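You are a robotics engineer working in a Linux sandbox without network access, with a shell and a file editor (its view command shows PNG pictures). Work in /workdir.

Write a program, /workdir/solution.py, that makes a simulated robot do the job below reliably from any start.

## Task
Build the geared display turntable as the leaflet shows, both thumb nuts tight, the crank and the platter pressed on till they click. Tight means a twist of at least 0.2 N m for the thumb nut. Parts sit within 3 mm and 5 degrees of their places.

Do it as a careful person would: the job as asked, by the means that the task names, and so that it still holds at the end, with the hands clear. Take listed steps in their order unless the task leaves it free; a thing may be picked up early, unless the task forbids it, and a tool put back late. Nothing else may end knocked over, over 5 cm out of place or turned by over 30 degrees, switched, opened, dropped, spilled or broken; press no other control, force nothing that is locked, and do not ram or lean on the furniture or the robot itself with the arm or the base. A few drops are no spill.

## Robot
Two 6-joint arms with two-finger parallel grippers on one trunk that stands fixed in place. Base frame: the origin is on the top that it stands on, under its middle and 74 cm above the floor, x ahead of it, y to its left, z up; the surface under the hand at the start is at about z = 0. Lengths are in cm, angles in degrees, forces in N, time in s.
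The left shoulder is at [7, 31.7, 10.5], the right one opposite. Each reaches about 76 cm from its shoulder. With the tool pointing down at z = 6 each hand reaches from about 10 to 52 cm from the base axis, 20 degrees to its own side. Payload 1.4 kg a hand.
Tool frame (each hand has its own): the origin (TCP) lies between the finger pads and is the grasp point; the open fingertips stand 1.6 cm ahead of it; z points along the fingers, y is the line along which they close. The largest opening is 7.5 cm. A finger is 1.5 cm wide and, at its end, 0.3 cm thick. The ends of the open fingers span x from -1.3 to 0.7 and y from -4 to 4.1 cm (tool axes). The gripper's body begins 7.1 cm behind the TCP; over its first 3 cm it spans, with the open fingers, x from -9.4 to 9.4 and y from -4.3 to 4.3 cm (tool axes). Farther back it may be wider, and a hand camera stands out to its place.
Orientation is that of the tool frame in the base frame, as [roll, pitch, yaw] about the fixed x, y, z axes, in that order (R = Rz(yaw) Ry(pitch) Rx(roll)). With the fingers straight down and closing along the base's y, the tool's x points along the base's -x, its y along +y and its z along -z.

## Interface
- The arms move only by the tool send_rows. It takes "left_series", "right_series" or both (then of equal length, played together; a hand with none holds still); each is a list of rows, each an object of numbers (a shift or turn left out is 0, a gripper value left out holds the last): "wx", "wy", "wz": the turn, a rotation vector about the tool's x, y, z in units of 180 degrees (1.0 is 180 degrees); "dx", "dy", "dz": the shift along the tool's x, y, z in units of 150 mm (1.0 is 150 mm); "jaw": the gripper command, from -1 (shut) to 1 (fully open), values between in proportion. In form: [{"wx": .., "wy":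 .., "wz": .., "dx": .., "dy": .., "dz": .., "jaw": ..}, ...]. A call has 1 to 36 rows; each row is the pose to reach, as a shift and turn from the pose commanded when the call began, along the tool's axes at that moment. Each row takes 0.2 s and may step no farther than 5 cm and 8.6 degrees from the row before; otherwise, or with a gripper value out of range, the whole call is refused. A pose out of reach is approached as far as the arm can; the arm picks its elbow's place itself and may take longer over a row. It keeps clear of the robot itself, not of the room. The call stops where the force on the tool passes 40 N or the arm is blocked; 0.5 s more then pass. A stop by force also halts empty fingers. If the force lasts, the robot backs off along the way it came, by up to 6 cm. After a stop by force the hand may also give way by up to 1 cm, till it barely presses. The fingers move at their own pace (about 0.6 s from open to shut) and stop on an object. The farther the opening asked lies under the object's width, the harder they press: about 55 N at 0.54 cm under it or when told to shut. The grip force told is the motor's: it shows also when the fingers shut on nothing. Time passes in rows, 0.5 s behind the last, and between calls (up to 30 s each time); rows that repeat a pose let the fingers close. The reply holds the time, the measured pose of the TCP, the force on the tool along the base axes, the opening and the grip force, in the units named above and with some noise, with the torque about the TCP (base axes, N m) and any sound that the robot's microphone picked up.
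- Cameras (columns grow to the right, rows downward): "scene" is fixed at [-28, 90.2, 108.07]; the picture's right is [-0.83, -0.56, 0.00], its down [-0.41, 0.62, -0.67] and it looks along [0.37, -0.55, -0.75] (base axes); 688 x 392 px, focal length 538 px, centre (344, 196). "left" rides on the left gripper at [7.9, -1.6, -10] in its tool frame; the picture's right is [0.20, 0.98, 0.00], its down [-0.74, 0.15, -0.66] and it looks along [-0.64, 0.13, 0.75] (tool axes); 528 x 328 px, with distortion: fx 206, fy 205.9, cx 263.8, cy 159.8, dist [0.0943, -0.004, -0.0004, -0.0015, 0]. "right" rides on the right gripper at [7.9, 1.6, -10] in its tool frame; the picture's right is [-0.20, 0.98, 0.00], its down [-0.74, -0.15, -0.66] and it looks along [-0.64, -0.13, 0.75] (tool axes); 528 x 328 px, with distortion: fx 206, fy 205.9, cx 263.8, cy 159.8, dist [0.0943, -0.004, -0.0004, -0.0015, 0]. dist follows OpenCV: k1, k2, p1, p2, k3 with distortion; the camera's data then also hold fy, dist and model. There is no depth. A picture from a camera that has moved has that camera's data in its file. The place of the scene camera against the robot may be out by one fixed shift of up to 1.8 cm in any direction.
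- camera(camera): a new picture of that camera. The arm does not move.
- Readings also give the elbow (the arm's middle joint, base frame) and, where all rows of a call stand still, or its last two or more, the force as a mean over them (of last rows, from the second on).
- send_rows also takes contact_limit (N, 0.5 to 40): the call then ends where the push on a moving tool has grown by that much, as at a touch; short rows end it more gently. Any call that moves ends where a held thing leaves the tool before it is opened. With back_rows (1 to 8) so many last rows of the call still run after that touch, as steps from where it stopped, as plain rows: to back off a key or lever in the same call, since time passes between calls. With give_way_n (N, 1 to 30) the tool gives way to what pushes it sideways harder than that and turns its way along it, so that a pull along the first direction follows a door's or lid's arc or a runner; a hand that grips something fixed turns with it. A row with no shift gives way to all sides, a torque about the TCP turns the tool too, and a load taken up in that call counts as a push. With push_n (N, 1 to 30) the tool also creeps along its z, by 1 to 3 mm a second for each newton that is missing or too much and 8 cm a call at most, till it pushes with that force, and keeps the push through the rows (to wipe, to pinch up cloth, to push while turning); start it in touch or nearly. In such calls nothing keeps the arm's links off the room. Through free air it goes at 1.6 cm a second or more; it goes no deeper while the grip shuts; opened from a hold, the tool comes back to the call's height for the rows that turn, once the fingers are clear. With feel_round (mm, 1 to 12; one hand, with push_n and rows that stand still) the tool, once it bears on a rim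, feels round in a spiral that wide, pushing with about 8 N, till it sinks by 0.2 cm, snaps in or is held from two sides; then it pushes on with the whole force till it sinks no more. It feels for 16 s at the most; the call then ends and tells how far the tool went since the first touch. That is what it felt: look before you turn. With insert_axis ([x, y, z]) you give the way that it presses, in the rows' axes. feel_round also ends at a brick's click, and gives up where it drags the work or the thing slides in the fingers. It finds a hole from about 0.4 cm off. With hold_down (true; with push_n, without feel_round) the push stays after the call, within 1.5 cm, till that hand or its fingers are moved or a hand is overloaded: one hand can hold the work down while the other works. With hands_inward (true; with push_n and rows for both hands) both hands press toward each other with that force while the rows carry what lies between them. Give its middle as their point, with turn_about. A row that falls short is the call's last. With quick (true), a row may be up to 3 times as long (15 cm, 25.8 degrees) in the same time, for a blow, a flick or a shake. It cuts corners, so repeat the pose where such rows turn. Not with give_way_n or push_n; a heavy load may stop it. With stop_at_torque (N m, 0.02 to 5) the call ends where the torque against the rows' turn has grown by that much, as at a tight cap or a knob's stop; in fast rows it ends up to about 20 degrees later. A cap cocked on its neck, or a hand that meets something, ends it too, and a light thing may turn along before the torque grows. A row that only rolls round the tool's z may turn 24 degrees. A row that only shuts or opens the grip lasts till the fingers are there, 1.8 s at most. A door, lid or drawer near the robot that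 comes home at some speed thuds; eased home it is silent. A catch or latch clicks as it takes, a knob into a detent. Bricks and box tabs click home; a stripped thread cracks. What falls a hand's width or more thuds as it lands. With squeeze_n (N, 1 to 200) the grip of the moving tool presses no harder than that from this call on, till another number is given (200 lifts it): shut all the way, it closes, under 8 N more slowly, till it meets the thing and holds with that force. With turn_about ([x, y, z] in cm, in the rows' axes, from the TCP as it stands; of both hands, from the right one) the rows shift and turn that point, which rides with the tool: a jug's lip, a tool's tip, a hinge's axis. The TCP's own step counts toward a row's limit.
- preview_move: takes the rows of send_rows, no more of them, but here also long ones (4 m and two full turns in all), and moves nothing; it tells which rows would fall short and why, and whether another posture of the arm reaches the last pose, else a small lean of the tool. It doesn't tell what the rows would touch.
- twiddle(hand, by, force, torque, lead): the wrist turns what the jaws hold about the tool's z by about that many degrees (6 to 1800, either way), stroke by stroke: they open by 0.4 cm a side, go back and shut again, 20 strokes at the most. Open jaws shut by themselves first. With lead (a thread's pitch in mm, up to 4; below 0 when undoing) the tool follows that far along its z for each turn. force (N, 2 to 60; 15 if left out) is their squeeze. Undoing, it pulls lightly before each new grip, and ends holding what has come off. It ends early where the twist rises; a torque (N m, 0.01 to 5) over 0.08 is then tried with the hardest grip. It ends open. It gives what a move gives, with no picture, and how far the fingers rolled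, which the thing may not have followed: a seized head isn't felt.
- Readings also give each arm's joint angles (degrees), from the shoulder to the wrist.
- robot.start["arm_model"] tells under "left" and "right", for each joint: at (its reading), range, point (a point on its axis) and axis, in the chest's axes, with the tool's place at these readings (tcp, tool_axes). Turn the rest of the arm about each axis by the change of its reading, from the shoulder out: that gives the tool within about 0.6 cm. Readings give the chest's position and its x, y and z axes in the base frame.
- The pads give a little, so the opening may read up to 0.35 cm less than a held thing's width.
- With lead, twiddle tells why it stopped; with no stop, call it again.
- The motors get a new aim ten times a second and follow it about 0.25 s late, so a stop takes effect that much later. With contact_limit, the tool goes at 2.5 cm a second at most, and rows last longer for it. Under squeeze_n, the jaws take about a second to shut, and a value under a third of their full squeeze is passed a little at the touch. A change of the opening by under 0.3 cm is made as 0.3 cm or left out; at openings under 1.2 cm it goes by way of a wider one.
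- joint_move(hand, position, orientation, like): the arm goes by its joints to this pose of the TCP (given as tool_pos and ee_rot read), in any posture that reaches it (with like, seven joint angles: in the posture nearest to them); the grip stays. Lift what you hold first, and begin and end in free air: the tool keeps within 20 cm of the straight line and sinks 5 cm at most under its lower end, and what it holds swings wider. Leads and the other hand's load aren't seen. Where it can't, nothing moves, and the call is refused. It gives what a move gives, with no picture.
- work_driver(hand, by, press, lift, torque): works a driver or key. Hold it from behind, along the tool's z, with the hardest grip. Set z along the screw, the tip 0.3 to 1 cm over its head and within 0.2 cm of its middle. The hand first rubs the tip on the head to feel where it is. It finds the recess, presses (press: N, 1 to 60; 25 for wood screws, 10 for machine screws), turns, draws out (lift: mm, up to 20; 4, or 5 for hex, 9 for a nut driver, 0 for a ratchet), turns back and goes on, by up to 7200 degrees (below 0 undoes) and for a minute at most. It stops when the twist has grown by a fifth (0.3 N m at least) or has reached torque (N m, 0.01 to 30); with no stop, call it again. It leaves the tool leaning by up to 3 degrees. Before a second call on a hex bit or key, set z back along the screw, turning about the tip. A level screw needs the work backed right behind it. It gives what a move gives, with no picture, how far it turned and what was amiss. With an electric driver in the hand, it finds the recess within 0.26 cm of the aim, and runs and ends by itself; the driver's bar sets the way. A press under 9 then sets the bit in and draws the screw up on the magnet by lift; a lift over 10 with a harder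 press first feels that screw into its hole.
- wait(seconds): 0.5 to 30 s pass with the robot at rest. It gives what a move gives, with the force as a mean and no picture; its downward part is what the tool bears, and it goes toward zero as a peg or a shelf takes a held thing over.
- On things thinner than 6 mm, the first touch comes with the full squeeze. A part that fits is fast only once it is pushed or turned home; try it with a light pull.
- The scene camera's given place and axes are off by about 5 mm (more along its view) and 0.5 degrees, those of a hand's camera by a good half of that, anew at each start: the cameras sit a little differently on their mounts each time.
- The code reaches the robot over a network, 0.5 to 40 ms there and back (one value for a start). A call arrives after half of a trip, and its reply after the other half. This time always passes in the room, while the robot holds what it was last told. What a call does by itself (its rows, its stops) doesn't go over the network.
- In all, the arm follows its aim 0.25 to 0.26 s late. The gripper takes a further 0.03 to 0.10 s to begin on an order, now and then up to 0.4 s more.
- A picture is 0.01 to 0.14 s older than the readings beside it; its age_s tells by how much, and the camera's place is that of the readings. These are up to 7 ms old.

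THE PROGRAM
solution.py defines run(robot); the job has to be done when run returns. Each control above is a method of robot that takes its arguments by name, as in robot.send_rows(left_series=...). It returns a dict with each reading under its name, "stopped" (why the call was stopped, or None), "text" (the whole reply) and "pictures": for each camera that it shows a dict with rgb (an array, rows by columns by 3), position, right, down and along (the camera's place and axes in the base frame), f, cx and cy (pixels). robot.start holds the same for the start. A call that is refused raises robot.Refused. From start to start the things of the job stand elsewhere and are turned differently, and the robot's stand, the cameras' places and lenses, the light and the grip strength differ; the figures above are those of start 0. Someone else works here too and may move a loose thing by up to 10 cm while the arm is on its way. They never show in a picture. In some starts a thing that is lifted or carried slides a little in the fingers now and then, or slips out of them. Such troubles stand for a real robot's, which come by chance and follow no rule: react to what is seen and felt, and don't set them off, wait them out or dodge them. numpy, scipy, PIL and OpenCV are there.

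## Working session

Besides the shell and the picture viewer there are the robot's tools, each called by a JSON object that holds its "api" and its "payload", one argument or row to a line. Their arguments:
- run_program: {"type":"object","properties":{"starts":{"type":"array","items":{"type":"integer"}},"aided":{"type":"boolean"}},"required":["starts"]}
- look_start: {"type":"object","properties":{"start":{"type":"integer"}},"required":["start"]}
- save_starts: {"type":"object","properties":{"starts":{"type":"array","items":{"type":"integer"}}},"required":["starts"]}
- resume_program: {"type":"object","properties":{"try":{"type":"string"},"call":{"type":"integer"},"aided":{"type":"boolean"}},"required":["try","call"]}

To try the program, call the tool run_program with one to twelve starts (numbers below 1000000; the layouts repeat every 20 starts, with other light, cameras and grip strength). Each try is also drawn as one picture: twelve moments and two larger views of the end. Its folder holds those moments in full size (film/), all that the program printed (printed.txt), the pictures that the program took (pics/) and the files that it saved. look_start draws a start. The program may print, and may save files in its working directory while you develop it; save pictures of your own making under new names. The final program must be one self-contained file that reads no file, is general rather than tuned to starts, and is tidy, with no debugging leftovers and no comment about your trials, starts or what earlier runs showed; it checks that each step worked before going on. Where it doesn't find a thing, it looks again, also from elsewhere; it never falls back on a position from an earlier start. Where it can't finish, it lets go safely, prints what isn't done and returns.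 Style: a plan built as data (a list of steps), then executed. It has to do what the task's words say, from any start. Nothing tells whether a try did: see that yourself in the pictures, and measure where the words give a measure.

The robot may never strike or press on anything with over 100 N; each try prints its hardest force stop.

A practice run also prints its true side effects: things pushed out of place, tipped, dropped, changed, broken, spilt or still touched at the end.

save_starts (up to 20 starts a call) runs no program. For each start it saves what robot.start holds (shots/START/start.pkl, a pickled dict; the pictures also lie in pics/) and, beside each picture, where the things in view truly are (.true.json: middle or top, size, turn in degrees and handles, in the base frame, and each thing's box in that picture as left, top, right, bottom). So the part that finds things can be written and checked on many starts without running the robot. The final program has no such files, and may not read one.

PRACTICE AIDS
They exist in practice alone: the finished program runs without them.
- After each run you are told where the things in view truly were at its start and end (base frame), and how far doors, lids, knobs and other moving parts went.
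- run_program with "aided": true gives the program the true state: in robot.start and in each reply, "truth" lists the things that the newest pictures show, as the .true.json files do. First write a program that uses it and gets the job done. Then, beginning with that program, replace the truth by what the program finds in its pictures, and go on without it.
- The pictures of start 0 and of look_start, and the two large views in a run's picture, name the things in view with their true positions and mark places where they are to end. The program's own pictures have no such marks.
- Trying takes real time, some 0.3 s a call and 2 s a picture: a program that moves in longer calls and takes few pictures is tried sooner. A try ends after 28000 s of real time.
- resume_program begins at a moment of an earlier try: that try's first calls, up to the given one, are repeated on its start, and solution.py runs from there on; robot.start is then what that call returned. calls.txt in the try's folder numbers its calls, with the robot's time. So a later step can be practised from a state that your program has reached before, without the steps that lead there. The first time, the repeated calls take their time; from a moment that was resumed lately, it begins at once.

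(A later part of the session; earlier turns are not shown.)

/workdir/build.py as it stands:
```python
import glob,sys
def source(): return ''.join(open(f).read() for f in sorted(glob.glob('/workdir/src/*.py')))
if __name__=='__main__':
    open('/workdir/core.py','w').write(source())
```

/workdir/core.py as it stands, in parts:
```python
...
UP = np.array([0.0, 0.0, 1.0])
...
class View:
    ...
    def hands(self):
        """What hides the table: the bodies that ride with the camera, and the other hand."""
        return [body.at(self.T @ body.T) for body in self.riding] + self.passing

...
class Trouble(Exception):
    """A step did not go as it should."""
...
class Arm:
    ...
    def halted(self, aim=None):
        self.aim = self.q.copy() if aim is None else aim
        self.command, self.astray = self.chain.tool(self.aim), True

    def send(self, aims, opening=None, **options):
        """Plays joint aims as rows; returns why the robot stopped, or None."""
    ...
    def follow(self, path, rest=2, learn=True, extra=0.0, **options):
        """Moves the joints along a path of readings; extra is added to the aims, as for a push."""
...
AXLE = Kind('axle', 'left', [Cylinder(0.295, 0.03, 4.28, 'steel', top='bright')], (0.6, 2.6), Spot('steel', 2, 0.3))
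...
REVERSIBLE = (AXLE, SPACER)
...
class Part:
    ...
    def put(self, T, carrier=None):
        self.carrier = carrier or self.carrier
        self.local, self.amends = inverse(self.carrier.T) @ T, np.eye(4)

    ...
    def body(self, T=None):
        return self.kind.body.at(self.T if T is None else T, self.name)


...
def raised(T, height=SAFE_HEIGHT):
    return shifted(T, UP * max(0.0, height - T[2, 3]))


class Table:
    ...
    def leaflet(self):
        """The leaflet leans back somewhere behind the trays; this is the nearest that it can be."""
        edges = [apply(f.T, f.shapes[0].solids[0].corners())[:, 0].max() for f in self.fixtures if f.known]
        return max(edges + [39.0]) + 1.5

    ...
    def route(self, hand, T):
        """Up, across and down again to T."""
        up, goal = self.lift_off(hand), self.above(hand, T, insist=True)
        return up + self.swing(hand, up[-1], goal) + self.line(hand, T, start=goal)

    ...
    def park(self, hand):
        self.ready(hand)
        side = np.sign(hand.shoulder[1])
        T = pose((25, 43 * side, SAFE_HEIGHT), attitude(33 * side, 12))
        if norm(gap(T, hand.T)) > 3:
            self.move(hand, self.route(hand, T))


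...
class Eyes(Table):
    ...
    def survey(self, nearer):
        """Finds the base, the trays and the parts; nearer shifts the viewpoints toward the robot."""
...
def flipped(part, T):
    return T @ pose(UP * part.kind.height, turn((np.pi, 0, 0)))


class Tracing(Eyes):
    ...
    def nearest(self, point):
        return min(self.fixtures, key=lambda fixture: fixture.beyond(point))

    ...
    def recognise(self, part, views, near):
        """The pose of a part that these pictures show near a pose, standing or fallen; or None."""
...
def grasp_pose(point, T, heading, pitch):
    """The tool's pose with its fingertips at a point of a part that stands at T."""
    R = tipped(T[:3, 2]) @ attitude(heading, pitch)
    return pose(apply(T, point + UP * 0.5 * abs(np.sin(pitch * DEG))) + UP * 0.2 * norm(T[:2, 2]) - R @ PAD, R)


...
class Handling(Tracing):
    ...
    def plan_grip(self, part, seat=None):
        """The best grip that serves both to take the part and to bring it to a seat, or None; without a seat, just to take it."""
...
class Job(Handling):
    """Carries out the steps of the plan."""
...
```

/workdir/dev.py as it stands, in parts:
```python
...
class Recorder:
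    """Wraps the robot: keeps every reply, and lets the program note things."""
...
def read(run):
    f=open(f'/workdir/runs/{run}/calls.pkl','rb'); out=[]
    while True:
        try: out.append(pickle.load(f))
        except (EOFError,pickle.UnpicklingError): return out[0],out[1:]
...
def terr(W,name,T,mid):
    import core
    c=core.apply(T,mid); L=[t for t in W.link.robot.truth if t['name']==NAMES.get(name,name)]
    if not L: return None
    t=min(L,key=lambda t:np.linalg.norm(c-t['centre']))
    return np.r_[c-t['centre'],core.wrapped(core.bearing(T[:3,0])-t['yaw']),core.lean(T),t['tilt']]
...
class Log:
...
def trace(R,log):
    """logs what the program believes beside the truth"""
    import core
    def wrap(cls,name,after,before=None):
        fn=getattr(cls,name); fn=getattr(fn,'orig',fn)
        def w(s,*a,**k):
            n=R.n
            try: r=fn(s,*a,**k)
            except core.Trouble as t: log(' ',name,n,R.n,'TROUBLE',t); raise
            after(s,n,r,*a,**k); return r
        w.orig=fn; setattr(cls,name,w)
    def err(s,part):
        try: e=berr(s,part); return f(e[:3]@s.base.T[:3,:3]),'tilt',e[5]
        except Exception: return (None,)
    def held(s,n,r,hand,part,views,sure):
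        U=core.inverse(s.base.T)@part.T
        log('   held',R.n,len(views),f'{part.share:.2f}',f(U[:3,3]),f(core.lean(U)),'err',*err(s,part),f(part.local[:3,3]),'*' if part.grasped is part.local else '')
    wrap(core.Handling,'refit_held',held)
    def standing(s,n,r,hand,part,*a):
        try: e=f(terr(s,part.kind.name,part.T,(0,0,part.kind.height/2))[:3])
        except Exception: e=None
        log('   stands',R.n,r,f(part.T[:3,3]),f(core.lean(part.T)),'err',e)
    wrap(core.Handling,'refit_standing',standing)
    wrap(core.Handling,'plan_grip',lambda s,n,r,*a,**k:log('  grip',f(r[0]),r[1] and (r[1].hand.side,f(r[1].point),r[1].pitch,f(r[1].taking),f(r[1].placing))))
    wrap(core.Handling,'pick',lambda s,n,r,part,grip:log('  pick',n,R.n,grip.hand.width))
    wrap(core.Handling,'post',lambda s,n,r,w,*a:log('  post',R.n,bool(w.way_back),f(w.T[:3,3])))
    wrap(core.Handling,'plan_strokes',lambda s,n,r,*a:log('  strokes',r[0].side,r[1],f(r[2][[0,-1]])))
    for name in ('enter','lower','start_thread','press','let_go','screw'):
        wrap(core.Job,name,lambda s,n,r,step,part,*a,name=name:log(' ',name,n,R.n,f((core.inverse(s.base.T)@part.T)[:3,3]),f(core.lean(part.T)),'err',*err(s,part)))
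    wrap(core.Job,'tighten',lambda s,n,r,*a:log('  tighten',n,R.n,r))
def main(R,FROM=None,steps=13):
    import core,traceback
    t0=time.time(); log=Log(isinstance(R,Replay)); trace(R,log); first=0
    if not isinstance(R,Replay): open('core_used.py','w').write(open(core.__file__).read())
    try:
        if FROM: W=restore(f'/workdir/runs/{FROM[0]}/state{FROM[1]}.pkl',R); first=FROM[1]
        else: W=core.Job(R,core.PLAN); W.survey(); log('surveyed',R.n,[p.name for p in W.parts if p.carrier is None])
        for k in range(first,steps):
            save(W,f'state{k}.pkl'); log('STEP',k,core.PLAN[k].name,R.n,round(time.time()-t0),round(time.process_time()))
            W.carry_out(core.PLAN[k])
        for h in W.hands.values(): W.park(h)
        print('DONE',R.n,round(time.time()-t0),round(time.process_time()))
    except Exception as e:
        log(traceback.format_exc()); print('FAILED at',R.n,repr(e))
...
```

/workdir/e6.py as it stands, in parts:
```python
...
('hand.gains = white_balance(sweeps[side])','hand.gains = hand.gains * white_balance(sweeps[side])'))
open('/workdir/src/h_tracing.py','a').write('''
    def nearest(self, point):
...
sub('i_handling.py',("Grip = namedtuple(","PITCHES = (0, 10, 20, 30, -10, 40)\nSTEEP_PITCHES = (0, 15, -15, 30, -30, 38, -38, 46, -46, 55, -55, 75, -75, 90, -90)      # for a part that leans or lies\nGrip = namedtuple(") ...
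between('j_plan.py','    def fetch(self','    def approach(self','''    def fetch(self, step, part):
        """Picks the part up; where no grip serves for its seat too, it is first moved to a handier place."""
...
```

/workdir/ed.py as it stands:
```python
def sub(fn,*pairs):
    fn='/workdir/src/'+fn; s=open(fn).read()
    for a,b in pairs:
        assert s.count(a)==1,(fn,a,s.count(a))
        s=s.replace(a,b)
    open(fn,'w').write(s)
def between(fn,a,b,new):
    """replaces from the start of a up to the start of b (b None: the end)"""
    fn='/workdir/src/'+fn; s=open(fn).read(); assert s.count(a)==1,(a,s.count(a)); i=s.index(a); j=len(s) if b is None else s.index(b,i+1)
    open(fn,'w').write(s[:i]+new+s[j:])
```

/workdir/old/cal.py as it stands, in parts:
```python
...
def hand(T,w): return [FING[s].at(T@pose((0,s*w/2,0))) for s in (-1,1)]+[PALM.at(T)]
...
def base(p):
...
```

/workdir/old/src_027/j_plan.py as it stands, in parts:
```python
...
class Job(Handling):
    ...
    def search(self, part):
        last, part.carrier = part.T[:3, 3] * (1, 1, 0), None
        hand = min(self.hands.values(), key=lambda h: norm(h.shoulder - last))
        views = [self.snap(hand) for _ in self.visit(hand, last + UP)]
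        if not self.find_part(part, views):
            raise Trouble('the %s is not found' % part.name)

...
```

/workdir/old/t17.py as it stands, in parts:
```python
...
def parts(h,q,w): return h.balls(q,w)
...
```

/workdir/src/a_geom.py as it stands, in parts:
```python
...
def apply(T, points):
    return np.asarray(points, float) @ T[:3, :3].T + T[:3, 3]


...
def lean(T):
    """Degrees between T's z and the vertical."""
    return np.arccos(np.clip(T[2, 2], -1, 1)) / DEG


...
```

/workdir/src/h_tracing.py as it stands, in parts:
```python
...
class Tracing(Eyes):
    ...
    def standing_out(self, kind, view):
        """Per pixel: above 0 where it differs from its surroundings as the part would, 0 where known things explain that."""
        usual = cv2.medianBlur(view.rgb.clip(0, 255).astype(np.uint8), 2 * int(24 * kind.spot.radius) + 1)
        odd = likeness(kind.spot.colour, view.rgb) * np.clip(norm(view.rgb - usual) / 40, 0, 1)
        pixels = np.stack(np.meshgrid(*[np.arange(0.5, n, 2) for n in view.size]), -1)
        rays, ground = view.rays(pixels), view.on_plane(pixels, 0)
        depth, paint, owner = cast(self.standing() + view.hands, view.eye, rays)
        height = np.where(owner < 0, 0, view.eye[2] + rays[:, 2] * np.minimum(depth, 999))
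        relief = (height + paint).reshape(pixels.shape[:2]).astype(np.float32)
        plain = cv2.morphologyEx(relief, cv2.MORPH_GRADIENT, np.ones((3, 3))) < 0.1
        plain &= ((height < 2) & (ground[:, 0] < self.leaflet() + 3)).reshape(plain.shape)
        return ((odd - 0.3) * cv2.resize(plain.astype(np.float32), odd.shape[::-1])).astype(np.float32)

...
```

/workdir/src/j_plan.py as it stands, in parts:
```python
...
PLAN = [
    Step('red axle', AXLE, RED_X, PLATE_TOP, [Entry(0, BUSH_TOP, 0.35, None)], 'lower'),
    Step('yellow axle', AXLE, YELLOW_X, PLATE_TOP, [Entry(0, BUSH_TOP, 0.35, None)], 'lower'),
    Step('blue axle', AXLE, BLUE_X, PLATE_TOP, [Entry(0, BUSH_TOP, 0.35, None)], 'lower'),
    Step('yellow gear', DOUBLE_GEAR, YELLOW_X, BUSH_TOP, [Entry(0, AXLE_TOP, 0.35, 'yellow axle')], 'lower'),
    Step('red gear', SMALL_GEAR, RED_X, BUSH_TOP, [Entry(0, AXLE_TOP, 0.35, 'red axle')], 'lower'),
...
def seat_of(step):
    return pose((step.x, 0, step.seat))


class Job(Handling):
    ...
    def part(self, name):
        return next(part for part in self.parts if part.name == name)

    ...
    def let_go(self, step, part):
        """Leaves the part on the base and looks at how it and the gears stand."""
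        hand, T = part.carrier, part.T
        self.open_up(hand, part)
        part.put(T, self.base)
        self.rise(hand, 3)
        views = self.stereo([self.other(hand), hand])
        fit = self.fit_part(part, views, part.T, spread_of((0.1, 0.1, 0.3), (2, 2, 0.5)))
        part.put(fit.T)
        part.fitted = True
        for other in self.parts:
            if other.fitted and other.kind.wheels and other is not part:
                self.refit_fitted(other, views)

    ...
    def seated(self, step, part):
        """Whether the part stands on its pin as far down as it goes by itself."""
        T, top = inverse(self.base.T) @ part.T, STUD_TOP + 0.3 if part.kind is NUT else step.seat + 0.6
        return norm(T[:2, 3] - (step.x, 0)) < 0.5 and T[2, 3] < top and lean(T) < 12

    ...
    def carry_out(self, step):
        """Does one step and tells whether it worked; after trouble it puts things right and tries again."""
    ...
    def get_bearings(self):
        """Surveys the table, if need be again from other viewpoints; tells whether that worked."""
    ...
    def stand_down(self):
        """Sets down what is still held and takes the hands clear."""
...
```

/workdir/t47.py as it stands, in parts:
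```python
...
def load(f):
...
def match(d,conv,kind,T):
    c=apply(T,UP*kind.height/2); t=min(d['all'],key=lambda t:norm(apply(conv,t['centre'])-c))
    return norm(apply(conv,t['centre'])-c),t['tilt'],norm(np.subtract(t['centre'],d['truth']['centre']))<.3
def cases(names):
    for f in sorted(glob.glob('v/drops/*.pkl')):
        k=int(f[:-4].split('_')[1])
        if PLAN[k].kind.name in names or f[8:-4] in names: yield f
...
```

```bash
cd /workdir; python - <<'EOF'
from ed import *
sub('j_plan.py',('''        part.put(fit.T)
        part.fitted = True
''','''        part.put(fit.T)
        part.fitted = step.seating == 'press' or fit.share > 0.38 and self.seated(step, part)
        if not part.fitted:
            raise Trouble('the %s is not seen on its seat' % part.name)
'''),("(step.x, 0)) < 0.5 and","(step.x, 0)) < 0.6 and"))
s=open('dev.py').read()
s=s.replace("""lambda s,n,r,*a,**k:log('  grip',f(r[0]),r[1] and (r[1].hand.side,f(r[1].point),r[1].pitch,f(r[1].taking),f(r[1].placing))))""",
"""lambda s,n,r,*a,**k:log('  grip',len(a),r and (r.hand.side,f(r.point),r.pitch,f(r.taking),f(r.placing))))
    def found(s,n,r,part,*a):
        try: e=f(terr(s,part.kind.name,part.T,(0,0,part.kind.height/2)))
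        except Exception: e=None
        log('  search',n,R.n,f(part.T[:3,3]),f(core.lean(part.T)),'err',e)
    wrap(core.Tracing,'search',found)
    wrap(core.Tracing,'study',lambda s,n,r,hand,target,*a:log('   study',n,R.n,f(target),[bool(v.anchor) for v in r]))
    wrap(core.Handling,'set_down',lambda s,n,r,part:log('  set_down',n,R.n,f(part.T[:3,3])))""")
s=s.replace("W.survey(); log(","assert W.get_bearings(); log(")
s=s.replace("""            W.carry_out(core.PLAN[k])
        for h in W.hands.values(): W.park(h)
        print('DONE',""","""            if not W.carry_out(core.PLAN[k]): print('GAVE UP',k); break
        W.stand_down()
        print('END',""")
open('dev.py','w').write(s)
EOF
python build.py; cat > t51.py <<'EOF'
from t47 import *
for f in cases(sys.argv[1:]):
    W,d,views,conv=load(f); part=W.parts[d['k']]; kind=part.kind; step=PLAN[d['k']]
    if d['truth']['tilt']<10: continue
    for p,s in zip(W.parts,PLAN[:d['k']]):
        if kind is not AXLE or p.kind is AXLE: p.put(W.base.T@seat_of(s),W.base); p.fitted=True
    T=W.recognise(part,views,d['last'])
    if T is None: print(f[8:-4],'not found'); continue
    part.put(flipped(part,T) if kind in REVERSIBLE and lean(T)>90 else T,W.nearest(T[:3,3])); t0=time.process_time()
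    g=W.plan_grip(part,W.base.T@seat_of(step)); t1=time.process_time(); g2=None if g else W.plan_grip(part)
    sh=lambda g:g and (g.hand.side,g.pitch,round(g.taking),round(g.placing))
    print(f[8:-4],kind.name,d['truth']['tilt'],np.round(match(d,conv,kind,part.T),2),apply(part.T,kind.body.middle),round(lean(part.T)),sh(g),sh(g2),f'{t1-t0:.0f}s',flush=True)
EOF
timeout 580 python t51.py axle "small gear" 62_7 60_3 59_11
```

```text
58_0 axle 64 [ 0.28 64.    1.  ] [25.28 17.45  1.56] 68 ('left', -46, -5, 39) None 6s
58_2 axle 69 [0.08 0.   0.  ] [22.98 20.4   2.95] 1 ('left', 0, -30, -54) None 0s
59_1 axle 110 [0.12 0.   0.  ] [24.23 25.64  2.71] 1 ('left', 0, -14, -53) None 0s
59_11 crank 22 [ 0.16 22.    1.  ] [ 36.81 -15.03   2.09] 23 ('right', 30, 26, 96) None 2s
59_2 axle 90 [ 0.2 90.   1. ] [12.61 21.34  0.32] 82 ('left', 55, -20, 25) None 6s
59_4 small gear 81 [ 0.14 81.    1.  ] [32.45 36.22  2.22] 82 ('left', 38, 97, -57) None 2s
60_0 axle 90 [ 0.76 90.    1.  ] [25.56 42.01  0.87] 89 None None 8s
60_1 axle 90 [16.87 90.    1.  ] [ 5.45 38.98  1.73] 46 ('right', 15, 78, 72) None 3s
60_2 axle 90 [ 0.2 90.   0. ] [21.93 34.68  2.3 ] 93 None ('left', 75, -20, -20) 8s
60_3 double gear 18 [ 0.14 18.    1.  ] [29.65 39.9   2.24] 18 ('left', 0, 23, -47) None 0s
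61_0 axle 90 [ 0.13 90.    1.  ] [26.61 20.57  0.68] 91 None ('left', -75, -308, -308) 6s
61_1 axle 90 [ 0.28 90.    0.  ] [26.52 20.41  1.05] 97 ('right', -55, -307, -50) None 6s
61_4 small gear 107 [  0.11 107.     1.  ] [32.06 31.19  1.58] 110 None ('left', 75, 124, 124) 3s
62_0 axle 90 [ 0.18 90.    1.  ] [25.94 32.03  0.94] 97 None ('left', 90, 49, 49) 6s
62_2 axle 90 [0.06 0.   0.  ] [23.09 26.22  2.95] 0 ('left', 0, -13, -55) None 0s
62_7 spacer 90 [0.07 0.   0.  ] [27.62 19.95  1.78] 0 ('left', 0, -25, -18) None 0s
63_1 axle 109 [0.09 0.   0.  ] [22.43 31.28  2.96] 0 ('left', 0, 4, -55) None 0s
63_2 axle 90 [0.1 0.  0. ] [22.32 31.17  2.96] 0 ('left', 0, 4, -59) None 0s
```

```bash
cd /workdir; python - <<'EOF'
from ed import *
sub('h_tracing.py',("(ground[:, 0] < self.leaflet() + 3))","(ground[:, 0] > 9) & (ground[:, 0] < self.leaflet() + 3))"))
EOF
python build.py; ls runs | tail -30 | tr '\n' ' '; for d in runs/*start46; do echo $d; cat $d/printed.txt | head; grep -n -B3 -A3 TROUBLE $d/log.txt | head -40; done; cat t35.py
```

```text
022_start27 023_start27 024_start27 025_start27 026_core.py 026_start40 026_start41 026_start42 026_start43 026_start44 026_start45 026_start46 026_start48 027_core.py 027_start47 027_start49 027_start50 027_start51 027_start52 027_start53 027_start54 027_start55 027_start56 027_start57 028_start58 028_start59 028_start60 028_start61 028_start62 028_start63 runs/026_start46
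bridge: the right hand was stopped: stopped in row 4 (right hand): the held thing left the tool; the commanded pose is now the measured one
first thumb nut: the left hand was stopped: stopped in row 8 (left hand): the held thing left the tool; the commanded pose is now the measured one
DONE 1229 3016 444
import dev,sys,numpy as np
run=sys.argv[1]; a,b=map(int,sys.argv[2:4]); start,calls=dev.read(run)
for n in range(a,min(b,len(calls))+1):
    nm,kw,r=calls[n-1]
    side='left' if 'left_series' in kw else 'right' if 'right_series' in kw else kw.get('camera') or kw.get('hand')
    rows=kw.get(side+'_series',[])
    print(n,nm,side,len(rows),{k:v for k,v in kw.items() if 'series' not in k and k!='camera'},r.get(side+'_tool_pos'),r.get(side+'_ee_rot'),r.get(side+'_force'),r.get(side+'_grip_width'),r.get('stopped'),r.get('heard') or '')
```

```bash
cd /workdir; python - <<'EOF'
import dev
s,c=dev.read('026_start46')
ks=[n for n,(nm,kw,r) in enumerate(c,1) if r.get('stopped')]
for k in ks:
    for n in range(k-3,k+2):
        nm,kw,r=c[n-1]; side='left' if 'left_series' in kw else 'right' if 'right_series' in kw else kw.get('camera')
        print(n,nm,side,len(kw.get(side+'_series',[])),r.get(side+'_tool_pos'),r.get(side+'_grip_width'),r.get('clock'),(r.get('stopped') or '')[:30],r.get('heard'))
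    print([(t['name'],t['centre'],t['tilt']) for n in range(k,k+12) for t in c[n][2].get('truth') or [] if t['name'] in('bridge','thumb nut')][:4])
EOF
```

```text
477 send_rows right 2 [22.23, -11.92, 2.59] 4.0 801.1  None
478 send_rows right 3 [22.22, -11.93, 2.59] 2.52 802.5  None
479 send_rows right 6 [22.28, -11.81, 4.23] 2.52 804.3  None
480 send_rows right 25 [22.41, -11.82, 10.86] 0.0 806.1 stopped in row 4 (right hand): None
481 send_rows left 2 [25.06, 43.18, 13.51] 2.97 807.1  None
[('bridge', [22.7, -14.4, 1.7], 0), ('thumb nut', [28.8, -7.2, 1.2], 0), ('thumb nut', [28.3, -12.4, 1.2], 0), ('bridge', [22.7, -14.4, 1.7], 0)]
634 send_rows left 2 [28.16, -12.71, 2.62] 3.98 1018.5  None
635 send_rows left 3 [28.19, -12.83, 2.63] 2.49 1019.9  None
636 send_rows left 7 [28.66, -12.72, 4.69] 2.49 1021.9  None
637 send_rows left 24 [27.67, -9.81, 13.52] 0.0 1024.5 stopped in row 8 (left hand):  None
638 send_rows left 2 [27.68, -9.82, 13.52] 0.0 1025.5  None
[('bridge', [23.7, 13.1, 4.4], 0), ('thumb nut', [28.8, -7.2, 1.2], 0), ('thumb nut', [29.7, -12.2, 1.2], 0), ('bridge', [23.7, 13.1, 4.4], 0)]
```

```bash
cd /workdir; cat > exp2.py <<'EOF'
import dev,core,numpy as np
from core import *
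def main(R,axles=1,others=2,**kw):
    rng=np.random.default_rng(int(abs(R.start['left_tool_pos'][0]*1e3+R.start['right_joint angles'][1]*1e4)))
    drops={PLAN[k].name for k in list(rng.choice(3,axles,replace=False))+list(rng.choice(np.arange(3,13),others,replace=False))}
    orig=Job.approach
    def approach(W,step,part):
        if step.name in drops:
            drops.discard(step.name); hand,grip=part.carrier,part.grip
            way=W.route(hand,raised(grasp_pose(grip.point,W.base.T@seat_of(step),grip.placing,grip.pitch)))
            cut=int(rng.integers(1,min(len(way)-2,8))) if rng.random()<.8 else int(rng.integers(1,len(way)-2))
            hand.follow(way[:cut+1],rest=0); hand.follow(way[cut+1:cut+3],opening=part.kind.width+2.5); hand.send([hand.aim]*3,opening=0); hand.halted()
            raise Trouble('forced drop at %s'%dev.f(hand.T[:3,3]))
        return orig(W,step,part)
    Job.approach=approach
    dev.main(R,**kw)
EOF
cat > solution.py <<'EOF'
import sys; sys.path.insert(0,'/workdir')
import dev,exp2
def run(robot): exp2.main(dev.Recorder(robot))
EOF
rm v/base_views*.pkl v/crank.pkl v/platter.pkl v/tray_views*.pkl; df -h /workdir | tail -1; du -sh runs; cp core.py runs/029_core.py
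```

```text
/dev/vda        252G   11G   71G  13% /
8.1G	runs
```

{"api": "run_program", "payload": {
  "starts": [64,65,66,67,68,69],
  "aided": true
}}

```text
start 64: the program ran to its end; ended at 2254 s after 1211 calls; force stops 0; side effects: none; picture: runs/029_start64/film.png
truly, at the start (base frame, cm): turntable base middle [27.7, -11.4, 2.8], turned -174.0 degrees; axle middle [21.5, 20.6, 3.0], turned -94.0 degrees; axle middle [21.2, 16.6, 3.0], turned -94.0 degrees; axle middle [20.9, 12.6, 3.0], turned -94.0 degrees; double gear middle [31.6, 19.4, 1.4], turned -94.0 degrees; tall gear middle [31.1, 11.9, 3.0], turned -94.0 degrees; spacer middle [23.9, 24.8, 1.8], turned 43.0 degrees; bridge middle [20.6, -31.4, 1.7], turned -89.0 degrees; thumb nut middle [28.1, -23.0, 1.2], turned 121.0 degrees; thumb nut middle [30.0, -30.3, 1.2], turned -107.0 degrees; hand crank middle [33.3, -24.2, 1.9], turned -89.0 degrees; platter middle [34.5, -39.5, 2.3], turned -25.0 degrees; platter tray middle [27.8, -31.3, 0.7], turned -89.0 degrees; gear tray middle [27.6, 19.2, 1.0], turned -94.0 degrees; turntable leaflet middle [57.4, -8.8, 13.3], turned -79.0 degrees
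truly, at the end (base frame, cm): turntable base middle [27.7, -11.4, 2.8], turned -174.0 degrees; small gear middle [32.1, -10.9, 4.1], turned -144.0 degrees; double gear middle [28.2, -11.3, 3.1], turned -135.0 degrees; tall gear middle [24.2, -11.7, 4.7], turned -153.0 degrees; spacer middle [36.5, -10.4, 2.8], turned -33.0 degrees; spacer middle [19.0, -12.2, 2.8], turned 39.0 degrees; bridge middle [27.7, -11.4, 4.3], turned -174.0 degrees; thumb nut middle [18.9, -12.2, 5.3], turned 131.0 degrees; thumb nut middle [36.4, -10.5, 5.3], turned -68.0 degrees; hand crank middle [32.1, -10.9, 6.6], turned -65.0 degrees; platter middle [24.2, -11.7, 8.2], turned 86.0 degrees; platter tray middle [27.8, -31.3, 0.7], turned -90.0 degrees; gear tray middle [27.7, 19.2, 1.0], turned -94.0 degrees
yellow axle: forced drop at [27.4, 6.74, 15.71]
blue gear: forced drop at [30.32, 0.31, 14.83]
blue gear: the blue gear is not where it was
platter: forced drop at [35.51, -36.05, 13.38]
END 1211 3460 448

start 65: the program ran to its end; ended at 548 s after 272 calls; force stops 0; side effects: none; picture: runs/029_start65/film.png
truly, at the start (base frame, cm): turntable base middle [22.0, -3.7, 2.8], turned 175.0 degrees; small gear middle [32.5, 26.7, 2.4], turned -90.0 degrees; double gear middle [32.5, 20.0, 1.4], turned -90.0 degrees; tall gear middle [32.5, 12.5, 3.0], turned -90.0 degrees; spacer middle [23.1, 24.1, 1.8], turned 28.0 degrees; spacer middle [25.9, 14.2, 1.8], turned -62.0 degrees; bridge middle [22.6, -33.0, 1.7], turned -83.0 degrees; thumb nut middle [28.5, -30.0, 1.2], turned 70.0 degrees; thumb nut middle [33.2, -20.7, 1.2], turned -49.0 degrees; hand crank middle [35.7, -26.8, 1.9], turned -118.0 degrees; platter middle [34.6, -36.8,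 2.3], turned -83.0 degrees; platter tray middle [29.8, -32.2, 0.7], turned -83.0 degrees; gear tray middle [28.5, 19.5, 1.0], turned -90.0 degrees; turntable leaflet middle [54.8, 2.2, 13.3], turned -91.0 degrees
truly, at the end (base frame, cm): turntable base middle [22.0, -3.7, 2.8], turned 175.0 degrees; axle middle [26.5, -4.1, 3.1], turned -109.0 degrees; axle middle [22.5, -3.7, 3.1], turned -114.0 degrees; axle middle [26.7, 12.2, 0.8], turned 61.0 degrees; small gear middle [32.5, 26.7, 2.4], turned -90.0 degrees; double gear middle [32.5, 20.0, 1.4], turned -90.0 degrees; tall gear middle [32.5, 12.6, 3.0], turned -90.0 degrees; spacer middle [23.1, 24.2, 1.8], turned 28.0 degrees; spacer middle [25.9, 14.3, 1.8], turned -63.0 degrees; bridge middle [22.6, -33.0, 1.7], turned -83.0 degrees; thumb nut middle [28.5, -30.0, 1.2], turned 70.0 degrees; thumb nut middle [33.2, -20.7, 1.2], turned -49.0 degrees; hand crank middle [35.7, -26.8, 1.9], turned -118.0 degrees; platter middle [34.6, -36.8, 2.3], turned -83.0 degrees; platter tray middle [29.8, -32.2, 0.7], turned -83.0 degrees; gear tray middle [28.6, 19.6, 1.0], turned -90.0 degrees
blue axle: forced drop at [22.31, 8.47, 13.71]
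blue axle: no grip serves for the blue axle
blue axle: no grip serves for the blue axle
blue axle: no grip serves for the blue axle
blue axle: no grip serves for the blue axle
blue axle: no grip serves for the blue axle
GAVE UP 2
END 272 567 166

start 66: the program ran to its end; ended at 2014 s after 1099 calls; force stops 0; side effects: none; picture: runs/029_start66/film.png
truly, at the start (base frame, cm): turntable base middle [23.7, 13.2, 2.8], turned -9.0 degrees; axle middle [23.0, 40.5, 3.0], turned -85.0 degrees; axle middle [23.4, 36.5, 3.0], turned -85.0 degrees; axle middle [23.7, 32.5, 3.0], turned -85.0 degrees; small gear middle [22.0, 46.0, 2.4], turned 155.0 degrees; double gear middle [33.2, 40.9, 1.4], turned -85.0 degrees; tall gear middle [33.9, 33.5, 3.0], turned -85.0 degrees; spacer middle [27.2, 42.7, 1.8], turned 34.0 degrees; spacer middle [28.1, 37.0, 1.8], turned -85.0 degrees; bridge middle [22.2, -15.0, 1.7], turned -96.0 degrees; thumb nut middle [28.8, -7.2, 1.2], turned -96.0 degrees; thumb nut middle [28.3, -12.4, 1.2], turned -96.0 degrees; hand crank middle [35.7, -12.9, 1.9], turned 20.0 degrees; platter middle [33.0, -21.4, 2.3], turned -96.0 degrees; gear tray middle [29.2, 40.1, 1.0], turned -85.0 degrees; platter tray middle [29.3, -15.8, 0.7], turned -96.0 degrees
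truly, at the end (base frame, cm): turntable base middle [23.7, 13.2, 2.8], turned -9.0 degrees; tall gear middle [27.1, 12.6, 4.7], turned -125.0 degrees; spacer middle [15.0, 14.6, 2.8], turned -84.0 degrees; spacer middle [32.3, 11.7, 2.8], turned -140.0 degrees; bridge middle [23.6, 13.1, 4.3], turned -9.0 degrees; thumb nut middle [15.0, 14.6, 5.3], turned -16.0 degrees; platter middle [27.1, 12.6, 8.2], turned -57.0 degrees; gear tray middle [29.2, 40.0, 1.0], turned -85.0 degrees; platter tray middle [29.3, -15.8, 0.7], turned -96.0 degrees
yellow axle: forced drop at [26.6, 28.99, 13.55]
blue gear: forced drop at [32.55, 20.85, 13.4]
platter: forced drop at [33.91, -17.49, 14.6]
END 1099 3145 399

start 67: the program ran to its end; ended at 272 s after 134 calls; force stops 0; side effects: none; picture: runs/029_start67/film.png
truly, at the start (base frame, cm): turntable base middle [25.0, 1.6, 2.8], turned 40.0 degrees; axle middle [21.3, 30.8, 3.0], turned -92.0 degrees; axle middle [21.1, 26.8, 3.0], turned -92.0 degrees; axle middle [21.0, 22.8, 3.0], turned -92.0 degrees; small gear middle [31.6, 36.6, 2.4], turned -92.0 degrees; double gear middle [31.4, 29.9, 1.4], turned -92.0 degrees; tall gear middle [31.2, 22.4, 3.0], turned -92.0 degrees; spacer middle [25.2, 36.9, 1.8], turned -56.0 degrees; spacer middle [25.9, 26.6, 1.8], turned -92.0 degrees; bridge middle [22.3, -22.5, 1.7], turned -90.0 degrees; thumb nut middle [28.1, -14.0, 1.2], turned -90.0 degrees; thumb nut middle [29.5, -19.5, 1.2], turned 37.0 degrees; hand crank middle [35.0, -15.5, 1.9], turned -90.0 degrees; platter middle [31.7, -29.7, 2.3], turned -68.0 degrees; gear tray middle [27.4, 29.6, 1.0], turned -92.0 degrees; platter tray middle [29.5, -22.5, 0.7], turned -90.0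 degrees
truly, at the end (base frame, cm): turntable base middle [25.0, 1.6, 2.8], turned 40.0 degrees; axle middle [13.9, 33.6, 0.3], turned 23.0 degrees; axle middle [21.1, 26.8, 3.0], turned -92.0 degrees; axle middle [21.0, 22.8, 3.0], turned -92.0 degrees; small gear middle [31.7, 36.6, 2.4], turned -92.0 degrees; double gear middle [31.4, 29.9, 1.4], turned -92.0 degrees; tall gear middle [31.2, 22.4, 3.0], turned -92.0 degrees; spacer middle [25.2, 37.0, 1.8], turned -56.0 degrees; spacer middle [25.9, 26.6, 1.8], turned -92.0 degrees; bridge middle [22.3, -22.5, 1.7], turned -90.0 degrees; thumb nut middle [29.5, -19.5, 1.2], turned 37.0 degrees; platter middle [31.7, -29.7, 2.3], turned -68.0 degrees; gear tray middle [27.4, 29.6, 1.0], turned -92.0 degrees; platter tray middle [29.5, -22.5, 0.7], turned -90.0 degrees
red axle: forced drop at [23.88, 29.02, 13.94]
red axle: the left hand was stopped: out of reach
red axle: the left hand was stopped: out of reach
red axle: the left hand was stopped: out of reach
red axle: the left hand was stopped: out of reach
red axle: the left hand was stopped: out of reach
GAVE UP 0
END 134 234 46

start 68: the program ran to its end; ended at 548 s after 259 calls; force stops 0; side effects: none; picture: runs/029_start68/film.png
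truly, at the start (base frame, cm): turntable base middle [27.5, 4.0, 2.8], turned 172.0 degrees; small gear middle [34.0, 37.4, 2.4], turned -90.0 degrees; double gear middle [33.9, 30.7, 1.4], turned -90.0 degrees; tall gear middle [33.9, 23.2, 3.0], turned -90.0 degrees; spacer middle [28.9, 35.8, 1.8], turned 82.0 degrees; spacer middle [26.4, 29.0, 1.8], turned 30.0 degrees; bridge middle [19.6, -24.5, 1.7], turned -95.0 degrees; thumb nut middle [28.7, -15.9, 1.2], turned 170.0 degrees; thumb nut middle [28.3, -23.4, 1.2], turned -35.0 degrees; hand crank middle [34.2, -15.5, 1.9], turned -139.0 degrees; platter middle [30.4, -30.7, 2.3], turned -95.0 degrees; gear tray middle [29.9, 30.2, 1.0], turned -90.0 degrees; platter tray middle [26.7, -25.1, 0.7], turned -95.0 degrees; turntable leaflet middle [56.8, -1.4, 13.3], turned -83.0 degrees
truly, at the end (base frame, cm): turntable base middle [27.5, 4.0, 2.8], turned 172.0 degrees; axle middle [20.7, 24.3, 0.8], turned -1.0 degrees; axle middle [23.3, 23.4, 3.0], turned -91.0 degrees; small gear middle [33.9, 37.4, 2.4], turned -91.0 degrees; double gear middle [33.7, 30.7, 1.4], turned -91.0 degrees; tall gear middle [33.5, 23.2, 3.0], turned -91.0 degrees; spacer middle [28.8, 35.9, 1.8], turned 82.0 degrees; spacer middle [26.2, 29.2, 1.8], turned 29.0 degrees; bridge middle [19.6, -24.5, 1.7], turned -95.0 degrees; thumb nut middle [28.7, -15.9, 1.2], turned 170.0 degrees; thumb nut middle [28.3, -23.4, 1.2], turned -35.0 degrees; hand crank middle [34.2, -15.5, 1.9], turned -139.0 degrees; platter middle [30.4, -30.7, 2.3], turned -95.0 degrees; gear tray middle [29.7, 30.3, 1.0], turned -91.0 degrees; platter tray middle [26.7, -25.1, 0.7], turned -95.0 degrees
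yellow axle: forced drop at [26.45, 24.52, 14.36]
yellow axle: the left hand was stopped: stopped in row 4 (left hand): the held thing left the tool; the commanded pose is now the measured one
yellow axle: no grip serves for the yellow axle
yellow axle: the fingers missed the yellow axle
yellow axle: the left hand was stopped: out of reach
yellow axle: the left hand was stopped: out of reach
GAVE UP 1
END 259 525 127

start 69: the program ran to its end; ended at 514 s after 214 calls; force stops 0; side effects: none; picture: runs/029_start69/film.png
truly, at the start (base frame, cm): turntable base middle [15.5, 4.4, 2.8], turned 74.0 degrees; axle middle [17.3, 30.5, 3.0], turned -90.0 degrees; axle middle [17.3, 26.5, 3.0], turned -90.0 degrees; axle middle [17.3, 22.5, 3.0], turned -90.0 degrees; small gear middle [27.5, 36.7, 2.4], turned -90.0 degrees; double gear middle [27.5, 30.0, 1.4], turned -90.0 degrees; tall gear middle [27.5, 22.5, 3.0], turned -90.0 degrees; spacer middle [22.7, 36.7, 1.8], turned -176.0 degrees; spacer middle [21.9, 30.1, 1.8], turned -150.0 degrees; bridge middle [17.3, -22.5, 1.7], turned -90.0 degrees; thumb nut middle [23.1, -14.0, 1.2], turned -90.0 degrees; thumb nut middle [23.1, -19.2, 1.2], turned -90.0 degrees; hand crank middle [31.4, -19.5, 1.9], turned -104.0 degrees; platter middle [25.3, -31.5, 2.3], turned 19.0 degrees; gear tray middle [23.5, 29.5, 1.0], turned -90.0 degrees; platter tray middle [24.5, -22.5, 0.7], turned -90.0 degrees
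truly, at the end (base frame, cm): turntable base middle [15.5, 4.4, 2.8], turned 74.0 degrees; axle middle [14.3, 0.1, 3.1], turned 131.0 degrees; axle middle [25.3, 23.4, 0.8], turned -141.0 degrees; axle middle [17.3, 22.5, 3.0], turned -90.0 degrees; small gear middle [27.5, 36.7, 2.4], turned -90.0 degrees; double gear middle [27.5, 30.0, 1.4], turned -90.0 degrees; tall gear middle [27.5, 22.5, 3.0], turned -90.0 degrees; spacer middle [22.7, 36.7, 1.8], turned -176.0 degrees; spacer middle [21.9, 30.1, 1.8], turned -150.0 degrees; bridge middle [17.3, -22.5, 1.7], turned -90.0 degrees; thumb nut middle [23.1, -14.0, 1.2], turned -90.0 degrees; thumb nut middle [23.1, -19.2, 1.2], turned -90.0 degrees; platter middle [25.3, -31.5, 2.3], turned 19.0 degrees; gear tray middle [23.5, 29.5, 1.0], turned -90.0 degrees; platter tray middle [24.5, -22.5, 0.7], turned -90.0 degrees; turntable leaflet middle [52.0, 10.3, 13.3], turned -100.0 degrees
yellow axle: forced drop at [19.7, 23.98, 14.59]
yellow axle: no grip serves for the yellow axle
yellow axle: no grip serves for the yellow axle
yellow axle: the fingers missed the yellow axle
yellow axle: the fingers missed the yellow axle
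yellow axle: no grip serves for the yellow axle
GAVE UP 1
END 214 505 150
```

```bash
cd /workdir; for s in 64 66; do echo == $s; awk '/STEP 1 /,/STEP 2 /' runs/029_start$s/log.txt | cut -c1-150; done; for s in 65 67 68 69; do echo == $s; tac runs/029_start$s/log.txt | awk '{print} /^STEP/{exit}' | tac | grep -v study | cut -c1-150; done
```

```text
== 64
STEP 1 yellow axle 107 238 51
  grip 2 ('right', [0.0, 0.0, 2.6], 20, 71.94, 39.23)
   stands 111 True [21.28, 16.74, 0.81] 0.25 err [0.08, 0.14, -0.05]
   stands 113 True [21.26, 16.78, 0.8] 0.17 err [0.06, 0.17, -0.06]
   stands 115 True [21.27, 16.8, 0.78] 0.17 err [0.06, 0.2, -0.08]
  pick 107 129 0.46
   study 138 151 [27.61, 7.05, 11.24] [True, True, True]
  search 138 151 [25.28, 11.49, 0.44] 0.42 err [-0.03, 0.1, -0.12, 0.21, 0.42, 0.0]
  grip 2 ('right', [0.0, 0.0, 2.6], 0, -39.92, 39.45)
   stands 154 True [25.3, 11.39, 0.44] 0.59 err [-0.02, 0.0, -0.12]
   stands 156 True [25.31, 11.38, 0.45] 0.7 err [-0.01, -0.02, -0.11]
   stands 158 True [25.32, 11.35, 0.47] 0.6 err [0.0, -0.03, -0.09]
  pick 151 169 0.46
  post 173 True [15.66, 4.38, 10.28]
   held 175 2 0.61 [-0.2, 0.27, 4.25] 0.47 err [-0.0, 0.06, 0.09] tilt 1.0 [0.33, -0.03, 4.14] *
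   held 179 2 0.58 [-0.7, -0.15, 3.17] 1.65 err [0.06, 0.01, 0.1] tilt 1.0 [0.35, -0.02, 4.13] 
   held 184 2 0.61 [-0.6, -0.03, 2.56] 0.62 err [0.02, 0.03, 0.1] tilt 0.0 [0.34, -0.0, 4.14] 
   held 189 2 0.74 [-0.46, -0.0, 1.51] 1.27 err [0.0, 0.03, 0.15] tilt 2.0 [0.34, 0.0, 4.14] 
  enter 177 189 [-0.46, -0.0, 1.51] 1.27 err [0.0, 0.03, 0.15] tilt 2.0
   held 193 2 0.76 [-0.47, -0.01, 1.05] 0.25 err [0.03, 0.04, 0.09] tilt 1.0 [0.34, 0.0, 4.14] 
  lower 189 193 [-0.47, -0.01, 1.05] 0.25 err [0.03, 0.04, 0.09] tilt 1.0
  let_go 193 198 [-0.46, 0.02, 1.02] 0.32 err [0.04, 0.08, 0.06] tilt 0.0
STEP 2 blue axle 198 374 76
== 66
STEP 1 yellow axle 94 235 52
  grip 2 ('left', [0.0, 0.0, 2.6], 0, 22.6, -43.84)
   stands 97 True [22.97, 36.78, 0.75] 0.13 err [-0.44, 0.28, -0.11]
   stands 99 True [22.96, 36.77, 0.74] 0.17 err [-0.45, 0.28, -0.12]
   stands 101 True [22.96, 36.77, 0.73] 0.24 err [-0.44, 0.28, -0.13]
  pick 94 103 0.47
   study 112 124 [26.66, 28.95, 9.37] [True, True, True]
  search 112 124 [27.77, 32.41, 0.31] 60.05 err [-0.07, 0.41, -0.22, -21.91, 60.05, 66.0]
  grip 2 ('left', [0.0, 0.0, 2.6], -46, -353.84, 45.82)
   stands 126 True [27.84, 32.32, 0.3] 59.73 err [0.0, 0.31, -0.22]
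   stands 128 True [27.85, 32.29, 0.32] 59.58 err [0.02, 0.27, -0.2]
   stands 130 True [27.86, 32.29, 0.37] 60.32 err [0.02, 0.23, -0.17]
  pick 124 138 0.47
  post 142 True [14.4, 4.45, 8.12]
   held 144 2 0.77 [-0.41, 0.42, 4.5] 3.26 err [0.0, -0.11, 0.14] tilt 7.0 [-2.25, -0.03, 3.08] *
   held 148 2 0.74 [-0.21, 0.01, 3.26] 3.41 err [-0.02, -0.06, 0.09] tilt 6.0 [-2.25, -0.02, 3.05] 
   held 163 2 0.80 [-0.42, -0.11, 2.43] 2.62 err [-0.0, -0.13, 0.07] tilt 5.0 [-2.28, -0.04, 3.04] 
   held 167 2 0.79 [-0.37, -0.06, 2.67] 1.37 err [-0.0, -0.11, 0.11] tilt 4.0 [-2.27, -0.03, 3.04] 
   held 170 2 0.79 [-0.4, -0.05, 2.63] 1.25 err [-0.03, -0.1, 0.07] tilt 4.0 [-2.26, -0.03, 3.04] 
   held 176 2 0.81 [-0.51, -0.0, 1.34] 2.49 err [-0.01, -0.02, 0.08] tilt 2.0 [-2.4, -0.01, 2.85] *
  enter 146 176 [-0.51, -0.0, 1.34] 2.49 err [-0.01, -0.02, 0.08] tilt 2.0
   held 180 2 0.81 [-0.52, 0.01, 1.03] 2.58 err [0.01, -0.0, 0.07] tilt 3.0 [-2.4, -0.01, 2.84] 
  lower 176 180 [-0.52, 0.01, 1.03] 2.58 err [0.01, -0.0, 0.07] tilt 3.0
  let_go 180 185 [-0.54, 0.09, 1.57] 1.79 err [0.04, 0.05, 0.61] tilt 0.0
STEP 2 blue axle 185 379 82
== 65
STEP 2 blue axle 185 339 70
  grip 2 ('left', [0.0, 0.0, 2.6], 0, -46.32, -68.97)
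   stands 188 True [21.96, 13.24, 0.78] 0.05 err [-0.34, 0.64, -0.08]
   stands 190 True [21.97, 13.22, 0.78] 0.16 err [-0.32, 0.62, -0.08]
   stands 192 True [21.99, 13.22, 0.78] 0.13 err [-0.31, 0.62, -0.08]
  pick 185 196 0.46
  search 205 217 [28.33, 11.9, 0.35] 80.43 err [-0.23, 0.69, -0.09, 172.7, 80.43, 90.0]
  grip 2 None
  grip 1 None
  search 223 229 [45.16, 10.84, 0.11] 83.96 err [18.24, -3.48, -0.47, 115.66, 83.96, 90.0]
  grip 2 None
  grip 1 None
  search 235 241 [45.0, 17.47, 0.1] 84.95 err [18.2, 3.14, -0.52, 124.16, 84.95, 90.0]
  grip 2 None
  grip 1 None
  search 247 253 [45.21, 19.65, -0.12] 84.66 err [18.33, 9.57, -0.72, 124.43, 84.66, 90.0]
  grip 2 None
  grip 1 None
  search 259 265 [44.87, 4.12, 0.24] 88.55 err [18.15, -5.94, -0.51, 119.92, 88.55, 90.0]
  grip 2 None
  grip 1 None
== 67
STEP 0 red axle 54 171 42
  grip 2 ('left', [0.0, 0.0, 2.6], 0, 3.3, -64.55)
   stands 56 True [21.85, 30.87, 0.76] 0.21 err [0.55, 0.07, -0.1]
   stands 58 True [21.88, 30.84, 0.75] 0.58 err [0.6, 0.02, -0.11]
   stands 60 True [21.91, 30.82, 0.74] 0.98 err [0.64, -0.01, -0.12]
  pick 54 67 0.47
  search 76 87 TROUBLE the left hand was stopped: out of reach
  search 93 104 TROUBLE the left hand was stopped: out of reach
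  search 110 113 TROUBLE the left hand was stopped: out of reach
  search 119 120 TROUBLE the left hand was stopped: out of reach
  search 126 127 TROUBLE the left hand was stopped: out of reach
== 68
STEP 1 yellow axle 104 236 53
  grip 2 ('left', [0.0, 0.0, 2.6], 0, -5.45, -48.0)
   stands 107 True [23.42, 28.14, 0.79] 0.16 err [-0.28, 0.83, -0.07]
   stands 109 True [23.42, 28.08, 0.78] 0.12 err [-0.29, 0.78, -0.08]
   stands 111 True [23.43, 28.05, 0.78] 0.36 err [-0.27, 0.76, -0.08]
  pick 104 122 0.44
  search 131 143 [20.89, 22.61, 0.83] 87.4 err [-0.5, 0.54, 0.13, -15.54, 87.4, 90.0]
  grip 2 None
  grip 1 ('left', [0.0, 0.0, 2.6], 75, -102.67, -102.67)
   stands 145 True [20.74, 27.01, 1.03] 92.04 err [-0.51, 0.67, 0.16]
   stands 147 True [20.72, 26.96, 1.04] 91.71 err [-0.55, 0.62, 0.18]
   stands 149 False [20.72, 26.95, 1.04] 91.71 err [-0.66, 0.61, 0.18]
  pick 143 164 TROUBLE the left hand was stopped: stopped in row 4 (left hand): the held thing left the tool; the commanded pose is now the measured o
  search 170 180 [37.12, 40.52, 0.45] 64.68 err [11.99, 7.92, -1.63, 85.2, 64.68, 1.0]
  grip 2 None
  grip 1 None
  search 186 212 [20.4, 26.92, 0.43] 26.17 err [-0.03, 1.71, 1.55, 27.76, 26.17, 90.0]
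  grip 2 ('left', [0.0, 0.0, 2.6], 0, 78.02, -48.27)
   stands 215 True [20.43, 27.13, 0.3] 26.23 err [0.02, 1.93, 1.42]
   stands 217 False [20.43, 27.13, 0.3] 26.23 err [0.02, 1.93, 1.42]
   stands 219 False [20.43, 27.16, 0.3] 26.23 err [0.01, 1.96, 1.42]
  pick 212 222 TROUBLE the fingers missed the yellow axle
  search 228 231 TROUBLE the left hand was stopped: out of reach
  search 237 246 TROUBLE the left hand was stopped: out of reach
== 69
STEP 1 yellow axle 92 233 54
  grip 2 ('left', [0.0, 0.0, 2.6], 0, 44.95, -69.74)
   stands 95 True [17.71, 26.75, 0.73] 0.16 err [0.41, 0.25, -0.13]
   stands 97 True [17.73, 26.68, 0.68] 0.25 err [0.42, 0.18, -0.18]
   stands 99 True [17.74, 26.64, 0.57] 0.8 err [0.44, 0.11, -0.29]
  pick 92 102 0.48
  search 111 121 [26.83, 21.63, 0.64] 87.09 err [0.25, -0.06, -0.05, 1.04, 87.09, 90.0]
  grip 2 None
  grip 1 None
  search 127 133 [41.86, 13.87, 0.23] 81.63 err [15.77, -11.49, -0.26, -42.49, 81.63, 90.0]
  grip 2 None
  grip 1 None
  search 139 145 [39.31, 1.73, -0.01] 86.34 err [24.45, -0.43, -2.97, 32.59, 86.34, 0.0]
  grip 2 ('right', [0.0, 0.0, 2.6], -55, -285.2, -30.46)
   stands 148 True [39.54, 1.63, -0.01] 86.29 err [24.72, -0.54, -2.97]
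   stands 150 True [39.53, 1.63, -0.01] 86.59 err [24.72, -0.54, -2.98]
   stands 152 True [39.58, 1.62, 0.02] 86.56 err [24.76, -0.55, -2.95]
  pick 145 167 TROUBLE the fingers missed the yellow axle
  search 173 180 [38.01, -8.5, 0.34] 82.01 err [24.02, -6.5, -2.47, 41.87, 82.01, 0.0]
  grip 2 ('left', [0.0, 0.0, 2.6], -55, 246.62, 34.7)
   stands 182 True [38.02, -8.48, 0.32] 81.83 err [24.04, -6.49, -2.47]
   stands 184 True [37.92, -8.49, 0.31] 81.99 err [23.91, -6.49, -2.5]
   stands 186 False [37.92, -8.5, 0.31] 81.99 err [23.91, -6.5, -2.5]
  pick 180 194 TROUBLE the fingers missed the yellow axle
  search 200 207 [39.97, -4.66, -0.58] 89.65 err [26.07, -2.65, -3.67, 38.46, 89.65, 0.0]
  grip 2 None
  grip 1 None
```

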